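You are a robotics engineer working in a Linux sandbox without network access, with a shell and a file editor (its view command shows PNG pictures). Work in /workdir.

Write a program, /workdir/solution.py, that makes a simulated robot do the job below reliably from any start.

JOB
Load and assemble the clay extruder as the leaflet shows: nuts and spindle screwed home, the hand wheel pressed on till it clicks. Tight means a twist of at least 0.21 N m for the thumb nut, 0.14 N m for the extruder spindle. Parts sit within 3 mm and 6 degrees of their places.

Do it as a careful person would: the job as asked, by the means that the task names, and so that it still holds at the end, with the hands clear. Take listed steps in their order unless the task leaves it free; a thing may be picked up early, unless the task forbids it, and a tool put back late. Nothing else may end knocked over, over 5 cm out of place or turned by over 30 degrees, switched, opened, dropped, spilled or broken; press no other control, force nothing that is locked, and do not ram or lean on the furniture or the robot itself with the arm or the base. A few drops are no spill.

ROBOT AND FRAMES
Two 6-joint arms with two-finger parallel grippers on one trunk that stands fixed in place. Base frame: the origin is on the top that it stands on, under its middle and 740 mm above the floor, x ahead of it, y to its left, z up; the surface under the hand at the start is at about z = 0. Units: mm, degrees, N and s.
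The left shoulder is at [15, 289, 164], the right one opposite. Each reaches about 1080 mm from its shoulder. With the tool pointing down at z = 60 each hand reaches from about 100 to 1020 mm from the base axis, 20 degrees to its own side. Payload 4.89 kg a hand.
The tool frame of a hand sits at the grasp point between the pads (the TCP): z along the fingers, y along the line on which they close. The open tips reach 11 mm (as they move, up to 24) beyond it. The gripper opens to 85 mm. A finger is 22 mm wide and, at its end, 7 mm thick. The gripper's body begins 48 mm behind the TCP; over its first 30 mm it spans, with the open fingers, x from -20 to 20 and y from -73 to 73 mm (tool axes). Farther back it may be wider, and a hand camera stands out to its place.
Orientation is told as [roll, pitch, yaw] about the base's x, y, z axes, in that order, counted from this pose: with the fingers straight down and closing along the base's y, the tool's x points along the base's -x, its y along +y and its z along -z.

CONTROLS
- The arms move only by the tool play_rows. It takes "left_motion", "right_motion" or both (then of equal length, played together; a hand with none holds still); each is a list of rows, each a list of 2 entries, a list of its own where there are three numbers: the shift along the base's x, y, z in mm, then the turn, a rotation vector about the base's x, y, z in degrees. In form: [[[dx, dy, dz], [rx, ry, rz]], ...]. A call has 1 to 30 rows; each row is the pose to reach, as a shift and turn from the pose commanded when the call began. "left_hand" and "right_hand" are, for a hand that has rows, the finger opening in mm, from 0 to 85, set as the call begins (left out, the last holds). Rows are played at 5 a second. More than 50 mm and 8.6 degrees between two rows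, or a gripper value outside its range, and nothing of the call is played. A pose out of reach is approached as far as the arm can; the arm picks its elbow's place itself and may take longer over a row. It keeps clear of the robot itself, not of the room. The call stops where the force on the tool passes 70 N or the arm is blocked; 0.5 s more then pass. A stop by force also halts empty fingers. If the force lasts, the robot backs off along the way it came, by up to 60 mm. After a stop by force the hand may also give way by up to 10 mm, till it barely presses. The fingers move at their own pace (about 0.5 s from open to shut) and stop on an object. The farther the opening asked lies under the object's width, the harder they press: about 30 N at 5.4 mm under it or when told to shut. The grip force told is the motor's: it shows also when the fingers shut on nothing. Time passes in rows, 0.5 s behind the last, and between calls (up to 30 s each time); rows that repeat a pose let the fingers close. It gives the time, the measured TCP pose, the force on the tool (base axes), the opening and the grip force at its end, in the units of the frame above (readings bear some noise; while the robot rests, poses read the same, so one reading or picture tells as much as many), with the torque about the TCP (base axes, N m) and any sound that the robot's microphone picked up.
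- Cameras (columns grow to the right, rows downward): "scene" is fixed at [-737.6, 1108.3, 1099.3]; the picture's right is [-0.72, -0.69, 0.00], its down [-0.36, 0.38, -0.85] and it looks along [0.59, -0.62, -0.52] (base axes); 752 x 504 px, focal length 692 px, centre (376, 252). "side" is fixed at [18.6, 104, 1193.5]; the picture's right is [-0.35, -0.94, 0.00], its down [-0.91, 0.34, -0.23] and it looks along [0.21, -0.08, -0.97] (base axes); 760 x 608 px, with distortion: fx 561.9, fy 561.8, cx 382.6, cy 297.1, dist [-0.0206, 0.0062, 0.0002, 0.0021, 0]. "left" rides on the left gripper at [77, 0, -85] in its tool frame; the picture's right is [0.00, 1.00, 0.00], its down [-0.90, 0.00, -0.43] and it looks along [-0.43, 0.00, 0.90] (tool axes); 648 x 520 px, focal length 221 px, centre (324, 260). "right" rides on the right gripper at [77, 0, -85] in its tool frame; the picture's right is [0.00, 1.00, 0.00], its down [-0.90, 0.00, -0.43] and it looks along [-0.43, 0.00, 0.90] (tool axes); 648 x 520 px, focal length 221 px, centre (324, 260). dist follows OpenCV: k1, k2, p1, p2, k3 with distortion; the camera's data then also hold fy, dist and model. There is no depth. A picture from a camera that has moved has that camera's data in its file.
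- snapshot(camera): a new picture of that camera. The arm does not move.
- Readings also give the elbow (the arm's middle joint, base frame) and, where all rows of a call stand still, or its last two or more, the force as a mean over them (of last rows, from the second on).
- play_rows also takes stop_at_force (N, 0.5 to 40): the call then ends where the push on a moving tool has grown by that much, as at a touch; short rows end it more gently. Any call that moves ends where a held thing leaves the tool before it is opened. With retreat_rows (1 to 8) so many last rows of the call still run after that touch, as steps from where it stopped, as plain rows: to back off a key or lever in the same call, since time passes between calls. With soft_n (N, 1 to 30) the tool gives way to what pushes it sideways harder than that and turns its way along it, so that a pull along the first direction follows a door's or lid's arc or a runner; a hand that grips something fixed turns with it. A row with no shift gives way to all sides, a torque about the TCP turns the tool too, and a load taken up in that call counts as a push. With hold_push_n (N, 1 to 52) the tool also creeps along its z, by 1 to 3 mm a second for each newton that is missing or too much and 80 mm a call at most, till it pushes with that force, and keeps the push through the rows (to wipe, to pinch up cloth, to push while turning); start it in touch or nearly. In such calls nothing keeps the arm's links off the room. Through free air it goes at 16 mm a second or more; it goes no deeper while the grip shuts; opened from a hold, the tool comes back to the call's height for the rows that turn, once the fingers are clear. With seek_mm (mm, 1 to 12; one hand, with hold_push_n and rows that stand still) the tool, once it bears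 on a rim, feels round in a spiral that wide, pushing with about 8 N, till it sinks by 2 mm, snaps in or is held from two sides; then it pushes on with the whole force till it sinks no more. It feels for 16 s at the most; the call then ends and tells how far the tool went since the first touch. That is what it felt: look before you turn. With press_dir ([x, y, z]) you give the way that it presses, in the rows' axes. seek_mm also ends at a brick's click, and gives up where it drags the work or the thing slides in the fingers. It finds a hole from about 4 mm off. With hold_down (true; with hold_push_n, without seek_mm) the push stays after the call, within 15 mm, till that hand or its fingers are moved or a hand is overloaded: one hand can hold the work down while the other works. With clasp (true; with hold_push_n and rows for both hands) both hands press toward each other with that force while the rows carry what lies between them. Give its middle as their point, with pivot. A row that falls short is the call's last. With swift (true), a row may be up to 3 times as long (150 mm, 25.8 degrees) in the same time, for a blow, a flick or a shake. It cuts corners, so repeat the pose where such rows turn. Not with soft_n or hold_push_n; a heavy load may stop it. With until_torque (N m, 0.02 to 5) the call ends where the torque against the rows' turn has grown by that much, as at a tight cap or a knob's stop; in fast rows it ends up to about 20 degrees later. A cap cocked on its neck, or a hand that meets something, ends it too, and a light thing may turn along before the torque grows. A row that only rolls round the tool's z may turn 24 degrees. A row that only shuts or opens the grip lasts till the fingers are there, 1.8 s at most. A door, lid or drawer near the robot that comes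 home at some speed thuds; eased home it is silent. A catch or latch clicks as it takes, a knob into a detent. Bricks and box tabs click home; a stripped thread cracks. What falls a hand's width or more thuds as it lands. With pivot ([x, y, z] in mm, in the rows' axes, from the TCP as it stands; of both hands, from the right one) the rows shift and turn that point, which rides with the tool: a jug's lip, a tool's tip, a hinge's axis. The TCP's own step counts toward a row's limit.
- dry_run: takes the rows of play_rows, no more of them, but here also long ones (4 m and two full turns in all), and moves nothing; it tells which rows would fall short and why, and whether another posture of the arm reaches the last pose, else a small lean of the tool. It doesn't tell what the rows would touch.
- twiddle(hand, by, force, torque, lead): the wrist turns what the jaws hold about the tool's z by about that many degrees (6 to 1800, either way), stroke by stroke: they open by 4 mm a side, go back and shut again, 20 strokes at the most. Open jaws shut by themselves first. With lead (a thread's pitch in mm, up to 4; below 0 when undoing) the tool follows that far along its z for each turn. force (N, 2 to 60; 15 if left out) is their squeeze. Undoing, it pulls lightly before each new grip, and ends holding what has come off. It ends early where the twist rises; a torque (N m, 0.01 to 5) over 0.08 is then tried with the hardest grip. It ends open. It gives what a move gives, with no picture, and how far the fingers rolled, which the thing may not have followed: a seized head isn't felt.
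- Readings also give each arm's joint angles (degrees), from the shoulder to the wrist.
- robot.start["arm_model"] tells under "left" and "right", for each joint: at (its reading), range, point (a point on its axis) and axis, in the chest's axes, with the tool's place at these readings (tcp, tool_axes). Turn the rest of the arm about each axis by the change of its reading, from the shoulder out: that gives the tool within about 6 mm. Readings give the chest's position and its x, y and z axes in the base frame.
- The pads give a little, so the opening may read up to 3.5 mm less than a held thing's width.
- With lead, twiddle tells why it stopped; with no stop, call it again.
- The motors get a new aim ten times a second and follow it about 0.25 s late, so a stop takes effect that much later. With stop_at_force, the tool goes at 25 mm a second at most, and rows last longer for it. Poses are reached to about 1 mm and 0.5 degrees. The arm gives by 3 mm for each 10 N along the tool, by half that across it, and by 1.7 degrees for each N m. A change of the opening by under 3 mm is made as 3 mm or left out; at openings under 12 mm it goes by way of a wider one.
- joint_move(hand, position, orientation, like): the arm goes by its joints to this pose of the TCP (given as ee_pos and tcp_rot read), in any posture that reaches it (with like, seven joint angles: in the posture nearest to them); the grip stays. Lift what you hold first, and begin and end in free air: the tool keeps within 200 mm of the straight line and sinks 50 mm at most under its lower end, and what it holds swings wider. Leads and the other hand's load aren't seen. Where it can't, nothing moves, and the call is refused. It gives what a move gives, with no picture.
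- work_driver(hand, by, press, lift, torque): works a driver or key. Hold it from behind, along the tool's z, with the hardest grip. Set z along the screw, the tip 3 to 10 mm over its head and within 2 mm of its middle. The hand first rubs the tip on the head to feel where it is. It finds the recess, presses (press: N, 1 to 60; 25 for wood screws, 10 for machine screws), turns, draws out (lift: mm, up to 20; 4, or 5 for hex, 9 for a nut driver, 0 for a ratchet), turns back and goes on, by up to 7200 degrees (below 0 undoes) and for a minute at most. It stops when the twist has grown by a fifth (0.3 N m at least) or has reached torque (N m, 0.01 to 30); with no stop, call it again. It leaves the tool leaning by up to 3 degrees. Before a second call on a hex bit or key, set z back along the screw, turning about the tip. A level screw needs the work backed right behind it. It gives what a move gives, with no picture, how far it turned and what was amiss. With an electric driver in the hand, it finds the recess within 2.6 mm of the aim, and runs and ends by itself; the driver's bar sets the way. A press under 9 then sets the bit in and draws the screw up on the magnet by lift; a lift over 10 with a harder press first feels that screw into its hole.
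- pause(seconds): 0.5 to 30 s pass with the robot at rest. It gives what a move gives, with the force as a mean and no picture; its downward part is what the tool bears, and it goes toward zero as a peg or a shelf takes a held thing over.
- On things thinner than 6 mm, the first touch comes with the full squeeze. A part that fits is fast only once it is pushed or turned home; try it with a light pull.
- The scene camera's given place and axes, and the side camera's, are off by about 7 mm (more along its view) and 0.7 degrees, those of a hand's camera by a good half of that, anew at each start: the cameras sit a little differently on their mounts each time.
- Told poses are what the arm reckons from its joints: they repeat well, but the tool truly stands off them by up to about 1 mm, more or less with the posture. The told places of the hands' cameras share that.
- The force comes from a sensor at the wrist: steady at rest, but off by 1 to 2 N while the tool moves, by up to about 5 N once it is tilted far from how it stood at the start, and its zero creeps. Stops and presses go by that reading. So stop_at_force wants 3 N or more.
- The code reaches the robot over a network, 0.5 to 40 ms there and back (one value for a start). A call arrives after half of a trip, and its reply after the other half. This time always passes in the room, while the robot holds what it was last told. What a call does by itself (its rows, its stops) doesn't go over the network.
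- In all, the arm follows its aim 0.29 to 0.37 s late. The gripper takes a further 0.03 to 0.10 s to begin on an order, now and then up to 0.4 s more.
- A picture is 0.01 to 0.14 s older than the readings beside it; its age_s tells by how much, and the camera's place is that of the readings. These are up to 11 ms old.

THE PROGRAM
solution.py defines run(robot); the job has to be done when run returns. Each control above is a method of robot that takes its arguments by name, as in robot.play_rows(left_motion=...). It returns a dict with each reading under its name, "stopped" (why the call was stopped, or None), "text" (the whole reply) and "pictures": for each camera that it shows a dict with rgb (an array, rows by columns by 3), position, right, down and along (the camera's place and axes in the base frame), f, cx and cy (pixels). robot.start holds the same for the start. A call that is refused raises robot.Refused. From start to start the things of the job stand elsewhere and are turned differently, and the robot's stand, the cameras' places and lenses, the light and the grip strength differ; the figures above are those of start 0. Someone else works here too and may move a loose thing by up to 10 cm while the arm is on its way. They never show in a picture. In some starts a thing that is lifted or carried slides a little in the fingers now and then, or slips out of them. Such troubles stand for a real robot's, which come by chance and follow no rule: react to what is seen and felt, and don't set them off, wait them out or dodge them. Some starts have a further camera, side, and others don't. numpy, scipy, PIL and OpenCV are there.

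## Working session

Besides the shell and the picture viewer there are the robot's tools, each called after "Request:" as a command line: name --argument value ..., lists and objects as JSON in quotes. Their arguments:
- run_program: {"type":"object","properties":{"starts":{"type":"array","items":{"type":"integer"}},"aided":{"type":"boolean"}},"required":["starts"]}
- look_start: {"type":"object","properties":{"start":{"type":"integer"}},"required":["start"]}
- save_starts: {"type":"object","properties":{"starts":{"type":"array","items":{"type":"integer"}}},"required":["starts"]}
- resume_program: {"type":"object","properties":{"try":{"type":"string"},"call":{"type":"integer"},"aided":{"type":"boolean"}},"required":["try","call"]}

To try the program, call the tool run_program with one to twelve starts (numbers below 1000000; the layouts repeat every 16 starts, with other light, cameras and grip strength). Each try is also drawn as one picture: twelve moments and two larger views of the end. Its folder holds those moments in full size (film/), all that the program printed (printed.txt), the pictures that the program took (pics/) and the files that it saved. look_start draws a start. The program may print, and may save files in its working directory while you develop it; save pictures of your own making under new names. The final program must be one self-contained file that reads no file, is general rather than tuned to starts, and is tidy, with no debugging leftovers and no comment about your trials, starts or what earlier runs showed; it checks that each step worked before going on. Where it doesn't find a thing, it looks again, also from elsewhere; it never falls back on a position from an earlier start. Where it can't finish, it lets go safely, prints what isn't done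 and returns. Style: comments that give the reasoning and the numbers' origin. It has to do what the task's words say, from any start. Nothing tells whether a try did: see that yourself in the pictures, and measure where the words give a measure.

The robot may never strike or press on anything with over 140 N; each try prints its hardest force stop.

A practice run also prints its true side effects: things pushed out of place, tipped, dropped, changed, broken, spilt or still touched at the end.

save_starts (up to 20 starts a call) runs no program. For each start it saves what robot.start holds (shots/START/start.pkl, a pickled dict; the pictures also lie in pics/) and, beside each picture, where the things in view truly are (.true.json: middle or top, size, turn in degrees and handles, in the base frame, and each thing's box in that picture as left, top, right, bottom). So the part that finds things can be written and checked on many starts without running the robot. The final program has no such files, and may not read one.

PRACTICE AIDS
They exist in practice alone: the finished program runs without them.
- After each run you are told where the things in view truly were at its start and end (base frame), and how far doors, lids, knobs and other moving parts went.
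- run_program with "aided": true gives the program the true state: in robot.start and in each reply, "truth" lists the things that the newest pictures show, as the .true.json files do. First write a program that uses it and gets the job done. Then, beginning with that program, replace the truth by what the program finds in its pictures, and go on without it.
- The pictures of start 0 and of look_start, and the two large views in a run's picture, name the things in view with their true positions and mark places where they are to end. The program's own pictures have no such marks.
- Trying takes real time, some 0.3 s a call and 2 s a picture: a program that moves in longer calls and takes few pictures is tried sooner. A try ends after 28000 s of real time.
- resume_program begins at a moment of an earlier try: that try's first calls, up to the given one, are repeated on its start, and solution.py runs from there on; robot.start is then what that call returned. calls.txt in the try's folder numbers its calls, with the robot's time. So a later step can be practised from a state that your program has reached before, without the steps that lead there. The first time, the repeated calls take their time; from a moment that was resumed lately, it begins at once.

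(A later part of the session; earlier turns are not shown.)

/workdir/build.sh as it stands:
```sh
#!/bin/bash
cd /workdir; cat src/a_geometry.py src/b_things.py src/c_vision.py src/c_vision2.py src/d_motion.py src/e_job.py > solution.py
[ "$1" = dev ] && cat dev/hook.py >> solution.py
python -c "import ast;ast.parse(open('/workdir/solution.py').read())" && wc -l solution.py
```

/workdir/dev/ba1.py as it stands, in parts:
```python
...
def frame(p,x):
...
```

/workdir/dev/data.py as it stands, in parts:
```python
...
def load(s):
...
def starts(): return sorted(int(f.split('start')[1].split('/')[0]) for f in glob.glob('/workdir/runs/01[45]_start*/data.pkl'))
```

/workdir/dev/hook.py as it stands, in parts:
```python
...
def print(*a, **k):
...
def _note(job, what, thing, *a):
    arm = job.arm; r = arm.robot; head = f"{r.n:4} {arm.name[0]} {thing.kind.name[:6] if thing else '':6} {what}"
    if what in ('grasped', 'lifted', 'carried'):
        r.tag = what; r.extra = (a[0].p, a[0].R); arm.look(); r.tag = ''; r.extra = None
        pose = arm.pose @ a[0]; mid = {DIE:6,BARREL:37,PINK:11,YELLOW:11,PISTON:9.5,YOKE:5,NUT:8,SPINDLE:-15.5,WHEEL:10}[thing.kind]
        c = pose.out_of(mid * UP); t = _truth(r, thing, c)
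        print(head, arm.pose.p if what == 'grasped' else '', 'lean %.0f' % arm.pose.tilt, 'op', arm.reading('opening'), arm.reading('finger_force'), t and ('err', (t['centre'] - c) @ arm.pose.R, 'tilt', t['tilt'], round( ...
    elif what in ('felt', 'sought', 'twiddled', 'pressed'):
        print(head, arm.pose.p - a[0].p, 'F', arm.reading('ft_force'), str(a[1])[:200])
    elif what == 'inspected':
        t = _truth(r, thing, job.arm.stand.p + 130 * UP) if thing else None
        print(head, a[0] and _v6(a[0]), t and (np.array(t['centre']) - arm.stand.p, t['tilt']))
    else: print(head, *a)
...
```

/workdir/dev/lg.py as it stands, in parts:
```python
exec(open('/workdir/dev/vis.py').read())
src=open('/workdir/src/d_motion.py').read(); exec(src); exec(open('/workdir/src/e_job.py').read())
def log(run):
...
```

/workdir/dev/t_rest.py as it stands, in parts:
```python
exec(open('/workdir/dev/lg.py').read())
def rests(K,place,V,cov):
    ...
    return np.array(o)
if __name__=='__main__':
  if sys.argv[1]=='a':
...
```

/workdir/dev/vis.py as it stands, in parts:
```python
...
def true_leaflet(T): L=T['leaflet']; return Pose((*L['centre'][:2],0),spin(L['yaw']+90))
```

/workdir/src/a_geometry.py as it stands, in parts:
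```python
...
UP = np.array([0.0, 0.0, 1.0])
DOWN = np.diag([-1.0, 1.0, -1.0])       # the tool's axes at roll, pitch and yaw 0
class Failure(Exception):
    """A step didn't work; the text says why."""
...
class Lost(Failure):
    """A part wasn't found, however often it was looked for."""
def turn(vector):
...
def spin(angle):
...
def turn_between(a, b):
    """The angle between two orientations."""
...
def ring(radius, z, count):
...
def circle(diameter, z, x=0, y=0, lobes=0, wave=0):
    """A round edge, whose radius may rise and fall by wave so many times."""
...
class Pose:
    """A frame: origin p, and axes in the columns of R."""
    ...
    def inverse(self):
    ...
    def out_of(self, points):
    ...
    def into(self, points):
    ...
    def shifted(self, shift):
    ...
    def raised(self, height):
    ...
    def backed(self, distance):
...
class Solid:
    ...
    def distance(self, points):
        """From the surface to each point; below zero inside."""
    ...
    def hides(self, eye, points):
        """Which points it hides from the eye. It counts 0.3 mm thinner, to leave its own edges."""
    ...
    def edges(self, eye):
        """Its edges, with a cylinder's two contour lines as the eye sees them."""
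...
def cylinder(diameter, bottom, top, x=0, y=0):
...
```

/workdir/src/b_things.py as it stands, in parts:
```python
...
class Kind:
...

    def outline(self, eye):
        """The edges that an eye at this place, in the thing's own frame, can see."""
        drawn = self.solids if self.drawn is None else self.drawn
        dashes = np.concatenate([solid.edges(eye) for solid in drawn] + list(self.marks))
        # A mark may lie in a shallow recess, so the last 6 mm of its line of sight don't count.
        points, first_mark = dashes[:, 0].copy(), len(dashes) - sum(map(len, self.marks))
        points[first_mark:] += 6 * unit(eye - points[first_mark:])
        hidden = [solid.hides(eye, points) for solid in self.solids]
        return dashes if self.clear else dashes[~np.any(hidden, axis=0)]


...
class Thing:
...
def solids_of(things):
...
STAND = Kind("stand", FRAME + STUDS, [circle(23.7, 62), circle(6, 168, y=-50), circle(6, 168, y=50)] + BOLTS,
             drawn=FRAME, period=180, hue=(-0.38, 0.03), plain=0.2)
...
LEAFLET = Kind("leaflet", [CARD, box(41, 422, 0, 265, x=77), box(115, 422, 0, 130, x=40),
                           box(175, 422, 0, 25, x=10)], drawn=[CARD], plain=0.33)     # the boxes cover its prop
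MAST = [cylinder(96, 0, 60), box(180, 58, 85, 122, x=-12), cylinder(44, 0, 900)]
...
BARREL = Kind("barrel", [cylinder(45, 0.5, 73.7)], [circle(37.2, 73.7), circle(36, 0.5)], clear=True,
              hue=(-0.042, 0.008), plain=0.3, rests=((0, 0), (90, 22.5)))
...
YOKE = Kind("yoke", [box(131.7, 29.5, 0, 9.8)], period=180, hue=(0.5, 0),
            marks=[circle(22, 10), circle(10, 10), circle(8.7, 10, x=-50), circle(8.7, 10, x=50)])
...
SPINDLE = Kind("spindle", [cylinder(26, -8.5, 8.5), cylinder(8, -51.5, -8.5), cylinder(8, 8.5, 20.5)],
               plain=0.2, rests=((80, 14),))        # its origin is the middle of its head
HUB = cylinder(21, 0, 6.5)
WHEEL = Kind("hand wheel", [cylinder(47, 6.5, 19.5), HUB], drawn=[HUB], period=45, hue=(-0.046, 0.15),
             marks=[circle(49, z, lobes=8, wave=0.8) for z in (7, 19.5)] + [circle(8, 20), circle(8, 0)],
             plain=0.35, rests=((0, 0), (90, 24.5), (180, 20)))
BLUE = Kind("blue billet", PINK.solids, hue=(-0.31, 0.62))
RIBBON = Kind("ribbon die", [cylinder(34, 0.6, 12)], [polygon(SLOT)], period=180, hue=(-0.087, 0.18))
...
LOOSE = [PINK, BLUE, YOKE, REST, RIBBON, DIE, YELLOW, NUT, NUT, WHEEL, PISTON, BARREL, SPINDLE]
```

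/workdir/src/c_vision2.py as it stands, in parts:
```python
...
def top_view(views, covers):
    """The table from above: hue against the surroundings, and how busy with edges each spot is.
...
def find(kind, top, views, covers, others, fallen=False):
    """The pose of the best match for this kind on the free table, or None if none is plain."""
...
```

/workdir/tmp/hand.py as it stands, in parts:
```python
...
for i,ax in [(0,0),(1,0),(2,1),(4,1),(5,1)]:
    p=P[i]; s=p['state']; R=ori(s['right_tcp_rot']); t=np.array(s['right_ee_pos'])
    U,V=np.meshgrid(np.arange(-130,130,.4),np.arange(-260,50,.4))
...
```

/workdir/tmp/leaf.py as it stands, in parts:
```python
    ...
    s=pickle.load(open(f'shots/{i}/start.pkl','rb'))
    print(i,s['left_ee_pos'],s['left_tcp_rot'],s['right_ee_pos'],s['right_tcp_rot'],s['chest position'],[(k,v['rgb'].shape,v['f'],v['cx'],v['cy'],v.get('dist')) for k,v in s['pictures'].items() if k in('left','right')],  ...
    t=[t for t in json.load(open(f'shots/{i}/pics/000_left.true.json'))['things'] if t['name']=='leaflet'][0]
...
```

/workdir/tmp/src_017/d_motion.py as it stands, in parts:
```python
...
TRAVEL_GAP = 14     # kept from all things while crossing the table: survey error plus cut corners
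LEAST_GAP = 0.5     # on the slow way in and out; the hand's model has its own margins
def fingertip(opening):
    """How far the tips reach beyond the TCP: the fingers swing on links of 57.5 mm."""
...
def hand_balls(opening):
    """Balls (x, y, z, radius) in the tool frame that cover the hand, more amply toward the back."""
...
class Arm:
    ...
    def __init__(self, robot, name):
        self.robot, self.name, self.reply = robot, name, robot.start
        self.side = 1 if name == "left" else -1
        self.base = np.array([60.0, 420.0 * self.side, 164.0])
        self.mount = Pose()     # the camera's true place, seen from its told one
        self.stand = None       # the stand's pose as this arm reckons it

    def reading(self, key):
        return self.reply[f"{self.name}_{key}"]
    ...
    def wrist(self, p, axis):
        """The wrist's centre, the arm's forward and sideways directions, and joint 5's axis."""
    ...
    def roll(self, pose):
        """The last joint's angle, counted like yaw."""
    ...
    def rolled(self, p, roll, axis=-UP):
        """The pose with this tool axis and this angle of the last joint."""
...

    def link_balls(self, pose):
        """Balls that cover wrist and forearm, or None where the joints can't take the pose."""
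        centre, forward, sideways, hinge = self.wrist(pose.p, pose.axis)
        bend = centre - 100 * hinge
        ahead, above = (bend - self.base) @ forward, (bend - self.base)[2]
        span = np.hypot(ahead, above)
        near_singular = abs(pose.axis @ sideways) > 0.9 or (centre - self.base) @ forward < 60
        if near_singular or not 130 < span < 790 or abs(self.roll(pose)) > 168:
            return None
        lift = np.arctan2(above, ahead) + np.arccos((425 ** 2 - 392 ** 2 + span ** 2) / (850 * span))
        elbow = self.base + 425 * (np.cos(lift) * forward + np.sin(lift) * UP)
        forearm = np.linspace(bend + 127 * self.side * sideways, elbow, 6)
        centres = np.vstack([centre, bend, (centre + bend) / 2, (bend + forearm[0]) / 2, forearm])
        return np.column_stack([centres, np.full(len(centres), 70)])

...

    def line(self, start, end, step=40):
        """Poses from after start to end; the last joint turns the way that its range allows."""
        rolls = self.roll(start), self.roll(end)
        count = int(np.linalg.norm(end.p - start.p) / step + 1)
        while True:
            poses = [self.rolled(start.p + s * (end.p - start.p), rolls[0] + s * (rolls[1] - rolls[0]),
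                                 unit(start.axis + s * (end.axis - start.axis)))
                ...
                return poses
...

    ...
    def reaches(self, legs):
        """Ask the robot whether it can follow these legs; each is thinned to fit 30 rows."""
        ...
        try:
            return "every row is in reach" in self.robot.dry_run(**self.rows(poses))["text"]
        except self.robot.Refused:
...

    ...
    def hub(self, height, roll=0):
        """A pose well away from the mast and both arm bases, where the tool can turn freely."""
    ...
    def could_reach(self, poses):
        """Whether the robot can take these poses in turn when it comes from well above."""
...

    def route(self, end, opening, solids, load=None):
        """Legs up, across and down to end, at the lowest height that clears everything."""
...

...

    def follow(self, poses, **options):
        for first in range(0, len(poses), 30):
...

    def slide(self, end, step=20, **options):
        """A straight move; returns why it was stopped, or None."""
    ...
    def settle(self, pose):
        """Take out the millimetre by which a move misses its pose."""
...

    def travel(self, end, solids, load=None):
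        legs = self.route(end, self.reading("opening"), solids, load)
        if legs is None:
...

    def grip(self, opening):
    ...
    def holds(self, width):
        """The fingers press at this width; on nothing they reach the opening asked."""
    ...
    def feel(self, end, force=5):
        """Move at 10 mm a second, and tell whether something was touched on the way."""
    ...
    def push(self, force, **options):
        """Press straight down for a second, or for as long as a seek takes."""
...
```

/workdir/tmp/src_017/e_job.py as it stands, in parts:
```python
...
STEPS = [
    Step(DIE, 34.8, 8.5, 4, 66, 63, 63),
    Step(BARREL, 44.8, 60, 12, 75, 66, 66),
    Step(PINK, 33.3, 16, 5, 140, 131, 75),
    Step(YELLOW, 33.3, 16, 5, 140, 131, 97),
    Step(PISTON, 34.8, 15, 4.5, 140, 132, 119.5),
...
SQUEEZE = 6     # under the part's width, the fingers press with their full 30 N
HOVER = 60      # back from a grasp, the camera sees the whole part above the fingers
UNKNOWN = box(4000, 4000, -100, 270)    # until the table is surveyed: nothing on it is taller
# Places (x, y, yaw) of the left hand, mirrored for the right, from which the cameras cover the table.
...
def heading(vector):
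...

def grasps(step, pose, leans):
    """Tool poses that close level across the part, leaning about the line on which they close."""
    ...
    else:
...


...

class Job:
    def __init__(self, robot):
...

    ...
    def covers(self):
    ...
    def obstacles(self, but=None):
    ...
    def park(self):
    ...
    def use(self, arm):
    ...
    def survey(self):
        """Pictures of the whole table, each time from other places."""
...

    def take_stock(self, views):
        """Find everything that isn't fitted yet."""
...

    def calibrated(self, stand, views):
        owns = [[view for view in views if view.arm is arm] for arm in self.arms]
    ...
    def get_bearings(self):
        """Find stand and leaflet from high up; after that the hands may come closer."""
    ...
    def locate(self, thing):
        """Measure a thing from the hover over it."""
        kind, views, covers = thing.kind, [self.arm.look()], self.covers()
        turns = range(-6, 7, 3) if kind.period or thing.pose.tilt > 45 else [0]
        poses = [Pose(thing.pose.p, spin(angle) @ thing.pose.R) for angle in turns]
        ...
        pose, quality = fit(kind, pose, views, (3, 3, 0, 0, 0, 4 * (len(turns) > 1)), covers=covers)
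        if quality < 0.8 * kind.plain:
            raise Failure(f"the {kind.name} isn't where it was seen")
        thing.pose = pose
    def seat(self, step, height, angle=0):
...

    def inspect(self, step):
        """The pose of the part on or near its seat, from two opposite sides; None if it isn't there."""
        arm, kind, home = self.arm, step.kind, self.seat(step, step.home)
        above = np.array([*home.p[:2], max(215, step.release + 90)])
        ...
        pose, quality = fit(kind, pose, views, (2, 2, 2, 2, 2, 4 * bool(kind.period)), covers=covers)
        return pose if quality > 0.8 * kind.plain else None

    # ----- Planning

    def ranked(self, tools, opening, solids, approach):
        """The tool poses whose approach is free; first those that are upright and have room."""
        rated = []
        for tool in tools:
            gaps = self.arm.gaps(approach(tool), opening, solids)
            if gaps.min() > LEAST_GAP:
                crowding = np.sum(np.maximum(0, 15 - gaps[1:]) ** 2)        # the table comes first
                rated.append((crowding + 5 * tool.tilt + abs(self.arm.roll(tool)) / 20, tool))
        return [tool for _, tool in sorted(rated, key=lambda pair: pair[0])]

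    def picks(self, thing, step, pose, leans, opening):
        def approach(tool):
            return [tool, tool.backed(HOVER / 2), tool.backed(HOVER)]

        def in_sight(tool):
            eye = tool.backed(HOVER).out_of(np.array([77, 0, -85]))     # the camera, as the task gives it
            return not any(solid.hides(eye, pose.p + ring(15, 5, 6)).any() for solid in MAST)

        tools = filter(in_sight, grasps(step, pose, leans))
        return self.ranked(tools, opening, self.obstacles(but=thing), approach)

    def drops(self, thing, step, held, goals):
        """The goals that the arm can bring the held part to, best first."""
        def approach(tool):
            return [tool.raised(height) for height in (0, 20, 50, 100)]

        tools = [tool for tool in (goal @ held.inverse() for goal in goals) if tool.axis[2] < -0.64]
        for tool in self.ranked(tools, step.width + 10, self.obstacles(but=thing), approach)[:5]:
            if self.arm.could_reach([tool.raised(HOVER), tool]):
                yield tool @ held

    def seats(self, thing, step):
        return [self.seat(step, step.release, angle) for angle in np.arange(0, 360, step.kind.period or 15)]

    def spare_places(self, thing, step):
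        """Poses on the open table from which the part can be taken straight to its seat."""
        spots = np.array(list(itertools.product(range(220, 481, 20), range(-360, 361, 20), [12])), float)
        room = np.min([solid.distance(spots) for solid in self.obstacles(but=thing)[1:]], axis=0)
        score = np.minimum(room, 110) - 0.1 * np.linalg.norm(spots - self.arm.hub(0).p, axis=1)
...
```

View /workdir/tmp/a.png

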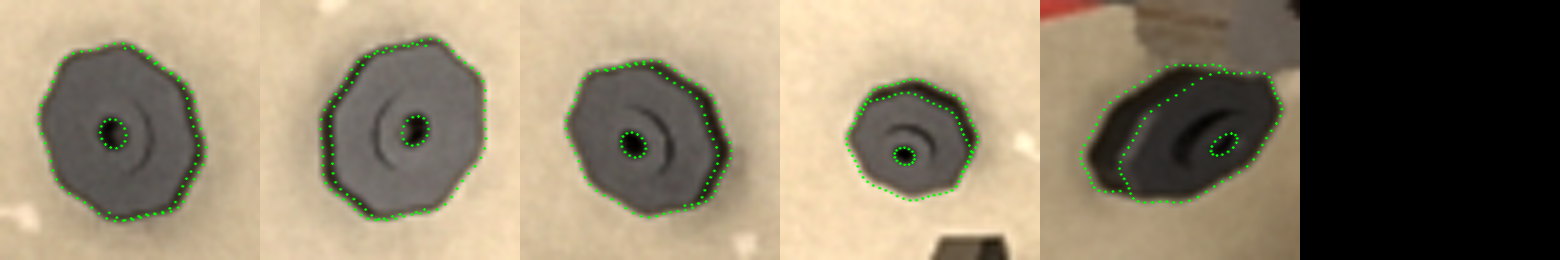

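```bash
cd /workdir && python - <<'E'
def sub(f, a, b):
    s=open(f).read(); assert s.count(a)==1, (f,a,s.count(a)); open(f,'w').write(s.replace(a,b))
def between(f, a, b, new):
    s=open(f).read(); i=s.index(a); j=s.index(b,i) if b else len(s); open(f,'w').write(s[:i]+new+s[j:])
t='src/b_things.py'
between(t,'HUB = cyl','BLUE = Kind','''WHEEL = Kind("hand wheel", [cylinder(47, 6.5, 19.5), cylinder(21, 0, 6.5)], drawn=(), period=45,
             marks=[circle(49, z, lobes=8, wave=0.8) for z in (7, 19.5)] + [circle(8, 20), circle(8, 0)],
             hue=(-0.046, 0.15), plain=0.35, rests=((0, 0), (90, 24.5), (180, 20)))
''')
sub(t,'''    def outline(self, eye):''','''    def rest_like(self, pose):
        return min(self.rests, key=lambda rest: abs(rest[0] - pose.tilt))

    def hull(self, pose):
        """Points all round the thing, if it has this pose."""
        return pose.out_of(np.concatenate([solid.edges(UP)[::4, 0] for solid in self.solids]))

    def outline(self, eye):''')
m='src/d_motion.py'
sub(m,'''        self.stand = None       # the stand's pose as this arm reckons it
''','''        self.stand = None       # the stand's pose as this arm reckons it
        self.sounds = ""        # heard since it last took a part
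''')
between(m,'    def link_balls','    def line(','''    def forearm_end(self, pose):
        """Joint 4's place, and how far it is ahead of the shoulder and above it."""
        centre, forward, _, hinge = self.wrist(pose.p, pose.axis)
        bend = centre - 100 * hinge
        return bend, (bend - self.base) @ forward, (bend - self.base)[2]

    def strained(self, pose):
        """Whether the arm is near a singular posture here, or near the end of a joint's range."""
        centre, forward, sideways, _ = self.wrist(pose.p, pose.axis)
        return (abs(pose.axis @ sideways) > 0.9 or (centre - self.base) @ forward < 60
                or not 130 < np.hypot(*self.forearm_end(pose)[1:]) < 790 or abs(self.roll(pose)) > 168)

    def link_balls(self, pose):
        """Balls that cover wrist and forearm, with the elbow up."""
        centre, forward, sideways, _ = self.wrist(pose.p, pose.axis)
        bend, ahead, above = self.forearm_end(pose)
        span = np.clip(np.hypot(ahead, above), 34, 816)
        lift = np.arctan2(above, ahead) + np.arccos((425 ** 2 - 392 ** 2 + span ** 2) / (850 * span))
        elbow = self.base + 425 * (np.cos(lift) * forward + np.sin(lift) * UP)
        forearm = np.linspace(bend + 127 * self.side * sideways, elbow, 6)
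        centres = np.vstack([centre, bend, (centre + bend) / 2, (bend + forearm[0]) / 2, forearm])
        return np.column_stack([centres, np.full(len(centres), 70)])

    def gaps(self, poses, opening, solids, load=()):
        """The least gap to each solid over these poses; load holds points in the tool frame."""
        hand = np.vstack([hand_balls(opening)] + [(*point, 2) for point in load])
        balls = np.vstack([self.link_balls(pose) for pose in poses]
                          + [np.column_stack([pose.out_of(hand[:, :3]), hand[:, 3]]) for pose in poses])
        return np.array([(solid.distance(balls[:, :3]) - balls[:, 3]).min() for solid in solids])

''')
between(m,'    def route(','    def follow(','''    def routes(self, end):
        """Ways up, across and down to end: the low and direct ones first, then those by the hub.

        The last ones set the tool upright as it rises, which gets it out of a strained posture.
        """
        start = self.pose
        lowest = max(start.p[2], end.p[2])
        heights = [lowest] + [z for z in range(130, 431, 50) if z > lowest]
        for way, height in itertools.product(("direct", "hub", "upright"), heights):
            tops = [pose.raised(height - pose.p[2]) for pose in (start, end)]
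            if way == "upright":
                tops[0] = self.rolled(tops[0].p, self.roll(start))
            hubs = [self.hub(height, self.roll(top)) for top in tops if way != "direct"]
            yield self.legs([start, tops[0]] + hubs + [tops[1], end])

    def route(self, end, solids, load):
        """The legs of the first way that clears everything, or None."""
        start, opening = self.pose, self.reading("opening")
        if self.strained(end):
            return None
        if np.linalg.norm(end.p[:2] - start.p[:2]) < 12 and turn_between(start.R, end.R) < 8:
            legs = self.legs([start, end])
            if self.gaps(legs[0], opening, solids).min() > LEAST_GAP and self.reaches(legs):
                return legs
        for legs in self.routes(end):
            across = legs[0][-1:] + sum(legs[1:-1], [])
            ends = legs[-1] + (legs[0] if turn_between(start.R, across[0].R) > 1 else [])
            if (not any(map(self.strained, itertools.dropwhile(self.strained, across + legs[-1])))
                    and self.gaps(across, opening, solids, load).min() > TRAVEL_GAP
                    and self.gaps(ends, opening, solids).min() > LEAST_GAP and self.reaches(legs)):
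                return legs
        return None

    def call(self, control, **arguments):
        """Run a control of the robot; returns why it was stopped, or None."""
        try:
            self.reply = getattr(self.robot, control)(**arguments)
        except self.robot.Refused as refusal:
            raise Failure(f"the robot refused a move ({refusal})") from refusal
        self.sounds += str(self.reply.get("heard", ""))
        return self.reply["stopped"]

''')
sub(m,'''    def travel(self, end, solids, load=None):
        legs = self.route(end, self.reading("opening"), solids, load)''','''    def travel(self, end, solids, load=()):
        legs = self.route(end, solids, load)''')
sub(m,'85))})\n\n\n','85))})\n\n')
j='src/e_job.py'
between(j,'def grasps(','class Job:','''def grasps(step, pose, lean, turning):
    """Tool poses that close level across the part, leaning about the line on which they close."""
    lying = pose.lean > 45
    if lying:       # to be stood up, it has to be taken from the side of its top
        yaws = heading(pose.axis) + np.array([0] if turning else [0, 180])
    elif step.kind is YOKE:
        yaws = heading(pose.R[:, 0]) + np.array([0, 180])
    else:
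        yaws = range(0, 360, 15)
    # A leaning pad, 22 mm wide, takes the part 6 mm from the corner that is the lower one where
    # there is least room. The corner that is lower now stays 2.5 mm off the table.
    aside = 5 * np.sign(lean) * (-1 if lying and turning and step.kind is not SPINDLE else 1)
    sine, cosine = np.sin(np.radians(lean)), np.cos(np.radians(lean))
    middle = pose.out_of(step.grip * UP)
    middle[2] = max(middle[2], 2.5 + 11 * abs(sine) - aside * sine + step.depth * cosine)
    for yaw in yaws:
        R = spin(yaw) @ turn((0, lean, 0)) @ DOWN
        yield Pose(middle + R @ (aside, 0, step.depth - fingertip(step.width)), R)


def leans_for(swing):
    """The leans at which to take a part that is to be swung up by this angle, the best first.

    The hand can't lie flat over the table, so it leans about half of the swing to take the part,
    and the rest, the other way, to set it down.
    """
    return swing / 2 + np.array([-5, 3, 10, 17]) if swing else (0, 20, -20, 35, -35, 45)


''')
between(j,'    def take_stock','    def calibrated','''    def take_stock(self, views, fallen=None):
        """Find everything that isn't fitted yet; things of the fallen kind may lie any way up."""
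        covers, self.loose = self.covers(), []
        top = top_view(views, covers)
        wanted = list(LOOSE)
        for thing in self.fitted:
            wanted.remove(thing.kind)
        for kind in wanted:
            pose = find(kind, top, views, covers, solids_of(self.loose), kind is fallen)
            if pose:
                self.loose.append(Thing(kind, pose))
        return len(self.loose) == len(wanted)

''')
sub(j,'thing.pose.tilt > 45 else [0]','thing.pose.lean > 45 else [0]')
sub(j,'''        if quality < 0.8 * kind.plain:
            raise Failure(f"the {kind.name} isn't''','''        self.note("located", thing, round(quality, 2), pose.p - thing.pose.p)
        if quality < 0.8 * kind.plain:
            raise Failure(f"the {kind.name} isn't''')
sub(j,'''    def inspect(self, step):
        """The pose of the part on or near its seat, from two opposite sides; None if it isn't there."""
''','''    def inspect(self, step, expected):
        """The pose of the part on or near its seat, from two opposite sides; None if it isn't there.

        The parts under it have outlines like its own, so one that isn't expected has to show better.
        """
''')
sub(j,'''        return pose if quality > 0.8 * kind.plain else None
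''','''        self.note("quality", None, round(quality, 2))
        return pose if quality > (0.8 * kind.plain if expected else max(0.35, 1.2 * kind.plain)) else None
''')
between(j,'    # ----- Planning',None,'''    # ----- Planning

    def ranked(self, arm, thing, tools, opening, approach, gap):
        """The tool poses whose approach keeps this gap from all things; those with most room first."""
        rated, solids = [], self.obstacles(but=thing)
        for tool in tools:
            poses = approach(tool)
            if not any(map(arm.strained, poses)):
                to_table, *gaps = arm.gaps(poses, opening, solids)
                if to_table > LEAST_GAP and min(gaps) > gap:
                    crowding = np.sum(np.maximum(0, 15 - np.array(gaps)) ** 2)
                    rated.append((crowding + abs(arm.roll(tool)) / 20, tool))
        return [tool for _, tool in sorted(rated, key=lambda pair: pair[0])]

    def picks(self, arm, thing, step, pose, lean, swing, room=ROOMS[0]):
        """The free grasps of a part with this pose, from whose hover the mast doesn't hide it."""
        def approach(tool):
            return [tool, tool.backed(HOVER / 2), tool.backed(HOVER)]

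        def in_sight(tool):
            eye = tool.backed(HOVER).out_of(np.array([77, 0, -85]))     # the camera, as the task gives it
            return not any(solid.hides(eye, pose.p + ring(15, 5, 6)).any() for solid in MAST)

        tools = filter(in_sight, grasps(step, pose, lean, swing > 0))
        return self.ranked(arm, thing, tools, step.width + room[0], approach, room[1])

    def spare_places(self, arm, thing, held, rest):
        """Poses of the held part on the open table, swung to this rest about the line of closing."""
        kind, (tilt, height), solids = thing.kind, rest, self.obstacles(but=thing)[1:]
        swing = kind.rest_like(thing.pose)[0] - tilt
        swung = [thing.pose.R @ turn(angle * held.R[1]) for angle in {swing, -swing}]
        swung = [R for R in swung if abs(Pose(R=R).tilt - tilt) < 20]
        # 480 mm from its base, the arm can lean the tool every way.
        spots = np.array(list(itertools.product(range(200, 561, 20), range(-360, 361, 20), [12])), float)
        room = np.min([solid.distance(spots) for solid in solids], axis=0)
        score = np.minimum(room, 100) - 0.2 * np.abs(np.linalg.norm((spots - arm.base)[:, :2], axis=1) - 480)
        for spot, R, angle in itertools.product(spots[np.argsort(-score)[:30:10]], swung, range(0, 360, 20)):
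            pose = Pose((*spot[:2], height), spin(angle) @ R)
            hull = kind.hull(pose)
            if min(solid.distance(hull).min() for solid in solids) > TRAVEL_GAP:
                yield pose

    def can_go_on(self, arm, thing, step, pose):
        """Whether a part that is laid down so can be taken the way that its next move needs."""
        swing = min(90, thing.kind.rest_like(pose)[0])
        picks = self.picks(arm, thing, step, pose, leans_for(swing)[0], swing)
        return any(arm.could_reach([grasp.backed(HOVER), grasp]) for grasp in picks[:2])

    def choose_goal(self, arm, thing, step, held, rest):
        """The best pose on the seat, or with a rest on the table, that the held part can be brought to."""
        def approach(tool):
            return [tool.backed(HOVER)] + [tool.raised(height) for height in (0, 20, 50, 100)]

        if rest:
            goals = self.spare_places(arm, thing, held, rest)
        else:
            goals = [self.seat(step, step.release, a) for a in range(0, 360, 180 if step.spin else 15)]
        tools = [tool for tool in (goal @ held.inverse() for goal in goals) if tool.tilt > 128]
        # The hand's model is less exact at the pads' corners, so a leaning hand needs more room.
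        gap = LEAST_GAP + max([tool.lean for tool in tools], default=0) / 8
        for tool in self.ranked(arm, thing, tools, step.width + 10, approach, gap)[:12 if rest else 5]:
            self.use(arm)
            if (arm.could_reach([tool.raised(HOVER), tool])
                    and (not rest or self.can_go_on(arm, thing, step, tool @ held))):
                return tool @ held
        return None

    def aims(self, thing):
        """Where the part may go in one move, the best first: None for its seat, else a rest on the table.

        A move swings it by a quarter turn at most. A spindle whose tip may lie on something is laid
        on the bare table first, since its slope can't be seen well enough to meet the thread.
        """
        tilt = thing.kind.rest_like(thing.pose)[0]
        tip = thing.pose.out_of(-45 * UP)
        propped = thing.kind is SPINDLE and min(s.distance(tip) for s in self.obstacles(but=thing)[1:]) < 8
        rests = [rest for rest in thing.kind.rests if 0 <= tilt - rest[0] <= 90]
        return rests if propped or tilt > 90 else [None] + rests

    def plan(self, thing, step):
        """Choose arm and grasp; returns the part's pose in the tool frame, the opening, goal and aim."""
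        bias = 60 * self.arm.side       # both arms reach the middle; don't change for little
        arms = [arm for arm in self.arms[::1 if thing.pose.p[1] + bias > 0 else -1]
                if thing.pose.p[1] * arm.side > -220]
        for aim in self.aims(thing):
            swing = thing.kind.rest_like(thing.pose)[0] - (aim[0] if aim else 0)
            for room, lean, arm in itertools.product(ROOMS, leans_for(swing), arms):
                for grasp in self.picks(arm, thing, step, thing.pose, lean, swing, room)[:6]:
                    self.use(arm)
                    if arm.could_reach([grasp.backed(HOVER), grasp]):
                        held = grasp.inverse() @ thing.pose
                        goal = self.choose_goal(arm, thing, step, held, aim)
                        if goal:
                            return held, step.width + room[0], goal, aim
                        break       # the other grasps at this lean hold it alike
        raise Failure(f"no hand can take the {thing.kind.name} where it is")

    # ----- Handling

    def note(self, *arguments):
        pass

    def check_hold(self, step):
        if not self.arm.holds(step.width):
            raise Failure(f"the {step.kind.name} slipped out of the fingers")

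    def let_go(self, step):
        arm = self.arm
        arm.grip(max(step.width + 10, arm.reading("opening")))
        arm.slide(arm.pose.backed(HOVER), step=10)

    def take(self, thing, step):
        """Pick the part up; returns its pose in the tool frame, its goal and its aim."""
        for _ in range(3):
            held, opening, goal, aim = self.plan(thing, step)
            arm, planned = self.arm, thing.pose
            arm.grip(opening)
            arm.travel((planned @ held.inverse()).backed(HOVER), self.obstacles())
            self.locate(thing)
            if np.linalg.norm(thing.pose.p - planned.p) < 5:
                break
        grasp = thing.pose @ held.inverse()
        if arm.slide(grasp.backed(30), stop_at_force=6) or arm.slide(grasp, step=4, stop_at_force=6):
            arm.slide(grasp.backed(HOVER), step=10)
            raise Failure(f"the fingers met something on their way to the {thing.kind.name}")
        arm.settle(grasp)
        arm.grip(step.width - SQUEEZE)
        if not arm.holds(step.width):
            self.let_go(step)
            raise Failure(f"the fingers didn't get the {thing.kind.name}")
        held, arm.sounds = arm.pose.inverse() @ thing.pose, ""
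        self.note("grasped", thing, held)
        arm.slide(arm.pose.raised(5).backed(HOVER - 5), step=10)
        self.note("lifted", thing, held)
        self.check_hold(step)
        return held, goal, aim

    def carry(self, thing, step, held, tool):
        """Bring the tool here with the part; the last 15 mm slowly, as the part may have slid down."""
        arm = self.arm
        arm.travel(tool.raised(15), self.obstacles(but=thing), thing.kind.hull(held))
        if not arm.slide(tool, step=5, stop_at_force=6):
            arm.settle(tool)
        self.note("carried", thing, held)
        self.check_hold(step)

    def set_down(self, thing, step, held, goal):
        tool = goal @ held.inverse()
        self.carry(thing, step, held, tool.raised(15))
        self.arm.feel(tool.raised(-2), force=4)
        self.check_hold(step)
        self.let_go(step)
        thing.pose = goal

    def put_aside(self, thing, step, held):
        """Lay the held part on a spare place, or else on whatever lies straight under it."""
        goal = self.choose_goal(self.arm, thing, step, held, thing.kind.rest_like(thing.pose))
        try:
            if goal:
                return self.set_down(thing, step, held, goal)
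        except NoWay:
            pass
        self.arm.slide(self.arm.pose.raised(-self.arm.pose.p[2]), step=5, stop_at_force=4)
        self.let_go(step)

    def caught(self, step, tool, slack):
        """Whether the held part has gone in far enough to be let go."""
        arm, here = self.arm, self.arm.pose
        self.check_hold(step)
        x, y, z = here.p - tool.p
        if np.hypot(x, y) > 9 or z < -7:
            return False
        if step.kind is not SPINDLE:
            return z < slack
        # The thread takes only the last millimetre of the tip, too little to tell by the depth.
        # But a caught tip can't be slid over the yoke, either way.
        blocked = []
        for way in (1, -1):
            blocked.append(arm.feel(here.shifted(4 * way * here.R[:, 1])))
            arm.slide(here)
        return all(blocked)

    def insert(self, thing, step, held, goal):
        """Lower the part by feel; where it meets the rim, feel round for the way in."""
        arm, tool, depth = self.arm, goal @ held.inverse(), step.rim - step.release
        self.carry(thing, step, held, tool.raised(depth + 10))
        touched = arm.feel(tool.raised(-1.5))
        self.note("felt", thing, tool, touched)
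        if not self.caught(step, tool, 1.5):
            arm.push(10, seek_mm=5)
            self.note("sought", thing, tool, [v for k, v in arm.reply.items() if "first touch" in k])
            if not self.caught(step, tool, max(4, depth - 3)):
                arm.slide(arm.pose.raised(tool.p[2] + depth + 25 - arm.pose.p[2]), step=5)
                raise Failure(f"the {step.kind.name} doesn't find its way in")
        self.check_hold(step)
        self.let_go(step)
        thing.pose = goal

    def bring(self, thing, step):
        """Take the part to its seat, by way of spare places if it needs another grasp."""
        for _ in range(5):
            held, goal, aim = self.take(thing, step)
            try:
                if aim is None:
                    return self.insert(thing, step, held, goal)
                self.set_down(thing, step, held, goal)
            except Failure:
                if self.arm.holds(step.width):
                    self.put_aside(thing, step, held)
                raise
        raise Failure(f"the {thing.kind.name} can't be taken the right way")

    def screw(self, thing, step):
        """Turn the part down its thread; returns whether the wrist felt the torque."""
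        arm, travel = self.arm, thing.pose.p[2] - step.home
        height = thing.pose.p[2] + step.grip - step.depth + 1 + fingertip(step.width)
        tool = arm.rolled((*self.seat(step, 0).p[:2], height), 0)
        arm.grip(step.width + 14)
        arm.travel(tool.raised(30), self.obstacles())
        if arm.slide(tool, step=4, stop_at_force=6):
            arm.slide(tool.raised(HOVER), step=10)
            raise Failure(f"the fingers can't get round the {thing.kind.name}")
        arm.settle(tool)
        stopped = None
        for _ in range(5):      # a call makes 2.5 turns, and the nuts need 7
            stopped = arm.call("twiddle", hand=arm.name, by=1800, force=15, torque=step.torque,
                               lead=step.pitch)
            self.note("twiddled", thing, tool, stopped)
            if stopped or height - arm.pose.p[2] > travel + 2.5:
                break
        arm.slide(arm.pose.raised(HOVER), step=10)
        return "torque asked for" in (stopped or "")

    def press(self, thing, step):
        """Press on the part's middle with shut fingertips: hard on the wheel, lightly on the others."""
        arm, top = self.arm, thing.kind.hull(thing.pose)[:, 2].max()
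        tool = arm.rolled((*self.seat(step, 0).p[:2], top + fingertip(0)), 0)
        above = tool.raised(max(0, step.rim - top) + 30)
        arm.grip(0)
        arm.travel(above, self.obstacles())
        arm.slide(above.raised(-22), step=5)
        if arm.feel(tool.raised(-4), force=4):
            arm.push(35 if step.kind is WHEEL else 6)       # push fits take up to 30 N
        self.note("pressed", thing, tool, arm.reply.get("heard"))
        arm.slide(above.raised(20), step=10)
        arm.grip(step.width)

    # ----- The steps

    def nearest(self, step):
        """The loose part of this kind that lies nearest to its seat, looked for anew if need be."""
        for look in range(4):
            things = [thing for thing in self.loose if thing.kind is step.kind]
            if things:
                return min(things, key=lambda thing: np.linalg.norm(thing.pose.p - self.seat(step, 0).p))
            if look < 3:
                self.take_stock(self.survey(), fallen=step.kind)
        raise Lost(f"the {step.kind.name} is not to be seen")

    def assemble(self, step):
        """Bring the part, then screw or press it home; after each of these, look where it is."""
        thing, started, tight = None, False, False
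        for _ in range(10):
            expected = True
            try:
                if not started:
                    thing, tight = self.nearest(step), False
                    self.bring(thing, step)
                elif step.torque:
                    tight = self.screw(thing, step)
                else:
                    self.press(thing, step)
            except Lost:
                raise
            except Failure as trouble:
                print(f"Trying again: {trouble}.")
                self.note("trouble", thing)
                expected = started
            # What slips out over its seat may fall into it.
            home = self.seat(step, step.home)
            over_seat = np.linalg.norm((self.arm.pose.p - home.p)[:2]) < 90
            pose = self.inspect(step, expected) if thing and (expected or over_seat) else None
            self.note("inspected", thing, pose and home.inverse() @ pose)
            if pose is None:
                self.loose = [other for other in self.loose if other.kind is not step.kind]
                thing, started = None, False
                continue
            thing.pose = pose
            x, y, z = home.into(pose.p)
            clicked = "snap" in self.arm.sounds or "click" in self.arm.sounds
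            fast = tight if step.torque else clicked or step.kind is not WHEEL
            if fast and np.linalg.norm((x, y, z)) < 2.7 and pose.tilt < 5:     # the task allows 3 and 6
                self.loose.remove(thing)
                self.fitted.append(thing)
                return
            # The open barrel has no middle to press on; it is set on anew.
            started = np.hypot(x, y) < 3 and step.kind is not BARREL
        raise Failure(f"the {step.kind.name} doesn't go home")


def run(robot):
    job = Job(robot)
    try:
        job.get_bearings()
        for step in STEPS:
            job.assemble(step)
        print("The extruder is loaded and assembled.")
    except Failure as trouble:
        left = ", ".join(step.kind.name for step in STEPS[len(job.fitted):])
        print(f"Stopped: {trouble}. Not done: {left}.")
    try:
        job.park()
    except Failure as trouble:
        print(f"The hand stays where it is: {trouble}.")
''')
sub(j,'''UNKNOWN = box''','''ROOMS = ((18, 4), (9, LEAST_GAP))       # opening over the part's width, and gap to others: ample, then tight
UNKNOWN = box''')
h='dev/hook.py'
sub(h,"'lean %.0f' % arm.pose.tilt","'lean %.0f' % arm.pose.lean")
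E
cat > dev/t_plan.py <<'E'
exec(open('/workdir/dev/lg.py').read())
class R:
    class Refused(Exception): pass
    def __init__(s):
        s.start={'left_ee_pos':[400,430,330],'left_tcp_rot':[0,0,0],'right_ee_pos':[400,-430,330],'right_tcp_rot':[0,0,0],'left_opening':85,'right_opening':85}; s.n=0
    def dry_run(s,**k): s.n+=1; return {'text':'every row is in reach'}
def world(s):
    T,arms,V=calibrated(s); r=R(); job=Job(r); job.park=lambda:None
    for a in job.arms: a.stand=arms[a.name].stand
    job.fixtures=[Thing(STAND,job.arm.stand),Thing(LEAFLET,true_leaflet(T))]
    V=[v for v in V if v.tag in('survey','stand')]
    f=f'/workdir/tmp/stock{s}.pkl'
    if not os.path.exists(f):
        job.take_stock(V); pickle.dump([(LOOSE.index(t.kind),t.pose.p,t.pose.R) for t in job.loose],open(f,'wb'))
    job.loose=[Thing(LOOSE[i],Pose(p,Rm)) for i,p,Rm in pickle.load(open(f,'rb'))]
    return job
def chain(job,thing,step):
    out=''
    for k in range(5):
        try: held,op,goal,aim=job.plan(thing,step)
        except Failure: return out+'**NONE'
        g=thing.pose@held.inverse(); out+=f"{job.arm.name[0]}{g.lean:.0f}{'t' if op-step.width<10 else ''}"+('' if aim is None else f">{aim[0]}({goal.p[0]:.0f},{goal.p[1]:.0f})")
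        if aim is None: return out
        thing.pose=goal
    return out+'**LOOP'
import os
if __name__=='__main__':
  for s in starts()[int(sys.argv[1])::2]:
    job=world(s); t0=time.time(); o=[]
    for step in STEPS:
        thing=job.nearest(step); o.append(step.kind.name[:3]+':'+chain(job,thing,step))
        thing.pose=job.seat(step,step.home); job.loose.remove(thing); job.fitted.append(thing)
    print(s,*o,job.arm.robot.n,round(time.time()-t0),flush=True)
E
(python dev/t_plan.py 0 > tmp/ra.txt 2>&1 & python dev/t_plan.py 1 > tmp/rb.txt 2>&1; wait); cat tmp/ra.txt tmp/rb.txt
```

```text
16 sta:r35>0(540,-360)r0 bar:r0 pin:l20 yel:l0 pis:r0 yok:r0 thu:r20 thu:r0 spi:r0>80(500,-180)r35 han:r0 38 2
18 sta:r35>0(380,-140)r0 bar:l0 pin:l0 yel:l0 pis:l0 yok:r0 thu:r0 thu:r0 spi:r35 han:r0 37 2
20 sta:l0 bar:l0 pin:l35>0(360,80)l0 yel:l0 pis:r0 yok:r0 thu:r20 thu:r0 spi:r0>80(480,-220)r35 han:r35 32 2
22 sta:l0 bar:l0 pin:l0 yel:l0 pis:l0 yok:r0 thu:l0 thu:l0 spi:r35 han:r0 20 1
24 sta:l20>0(280,200)l0 bar:l0 pin:l0 yel:l20 pis:r0 yok:r0 thu:l0 thu:r0 spi:r35 han:r0 33 2
26 sta:r0 bar:l20 pin:l0 yel:l0 pis:r0 yok:r0 thu:r20 thu:r0 spi:r35 han:r0 20 1
28 sta:l0 bar:l0 pin:l0 yel:l0 pis:r0 yok:r0 thu:r0 thu:r0 spi:r50 han:r0 20 1
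30 sta:l0 bar:l0 pin:l20 yel:r0 pis:r0 yok:r0 thu:r0 thu:r0 spi:l35 han:l0 20 1
17 sta:l0 bar:r0 pin:l20 yel:r0 pis:r20 yok:r0 thu:r0 thu:r20 spi:r20>80(540,-340)r35 han:r35 24 1
19 sta:l0 bar:l0 pin:r0 yel:l0 pis:l20t yok:r0 thu:r0 thu:r0 spi:l35 han:r20 22 1
21 sta:r20>0(500,-320)r0 bar:l0 pin:l0 yel:r0 pis:l0 yok:r0 thu:r0 thu:l0 spi:r0>80(400,-100)r35 han:l0 46 3
23 sta:l0t bar:l0 pin:r0 yel:r0 pis:r0 yok:r0 thu:r0 thu:l0 spi:r35 han:r0 30 2
25 sta:r0 bar:l0 pin:l0 yel:l0 pis:l0 yok:l20 thu:r0 thu:r0 spi:r35 han:r0 20 1
27 sta:l35>0(360,-160)r0 bar:l0 pin:l0 yel:l0 pis:l0 yok:l0 thu:r0 thu:r20 spi:r0>80(540,-340)r35 han:r0 32 1
29 sta:l0 bar:l0 pin:l20 yel:l0 pis:r0 yok:r0 thu:r0 thu:r0 spi:r35 han:r20 20 1
31 sta:l20>0(400,-300)r0 bar:l0 pin:l0 yel:l0 pis:r20 yok:r0 thu:r0 thu:r0 spi:r20>80(520,-280)r35 han:r0 49 3
```

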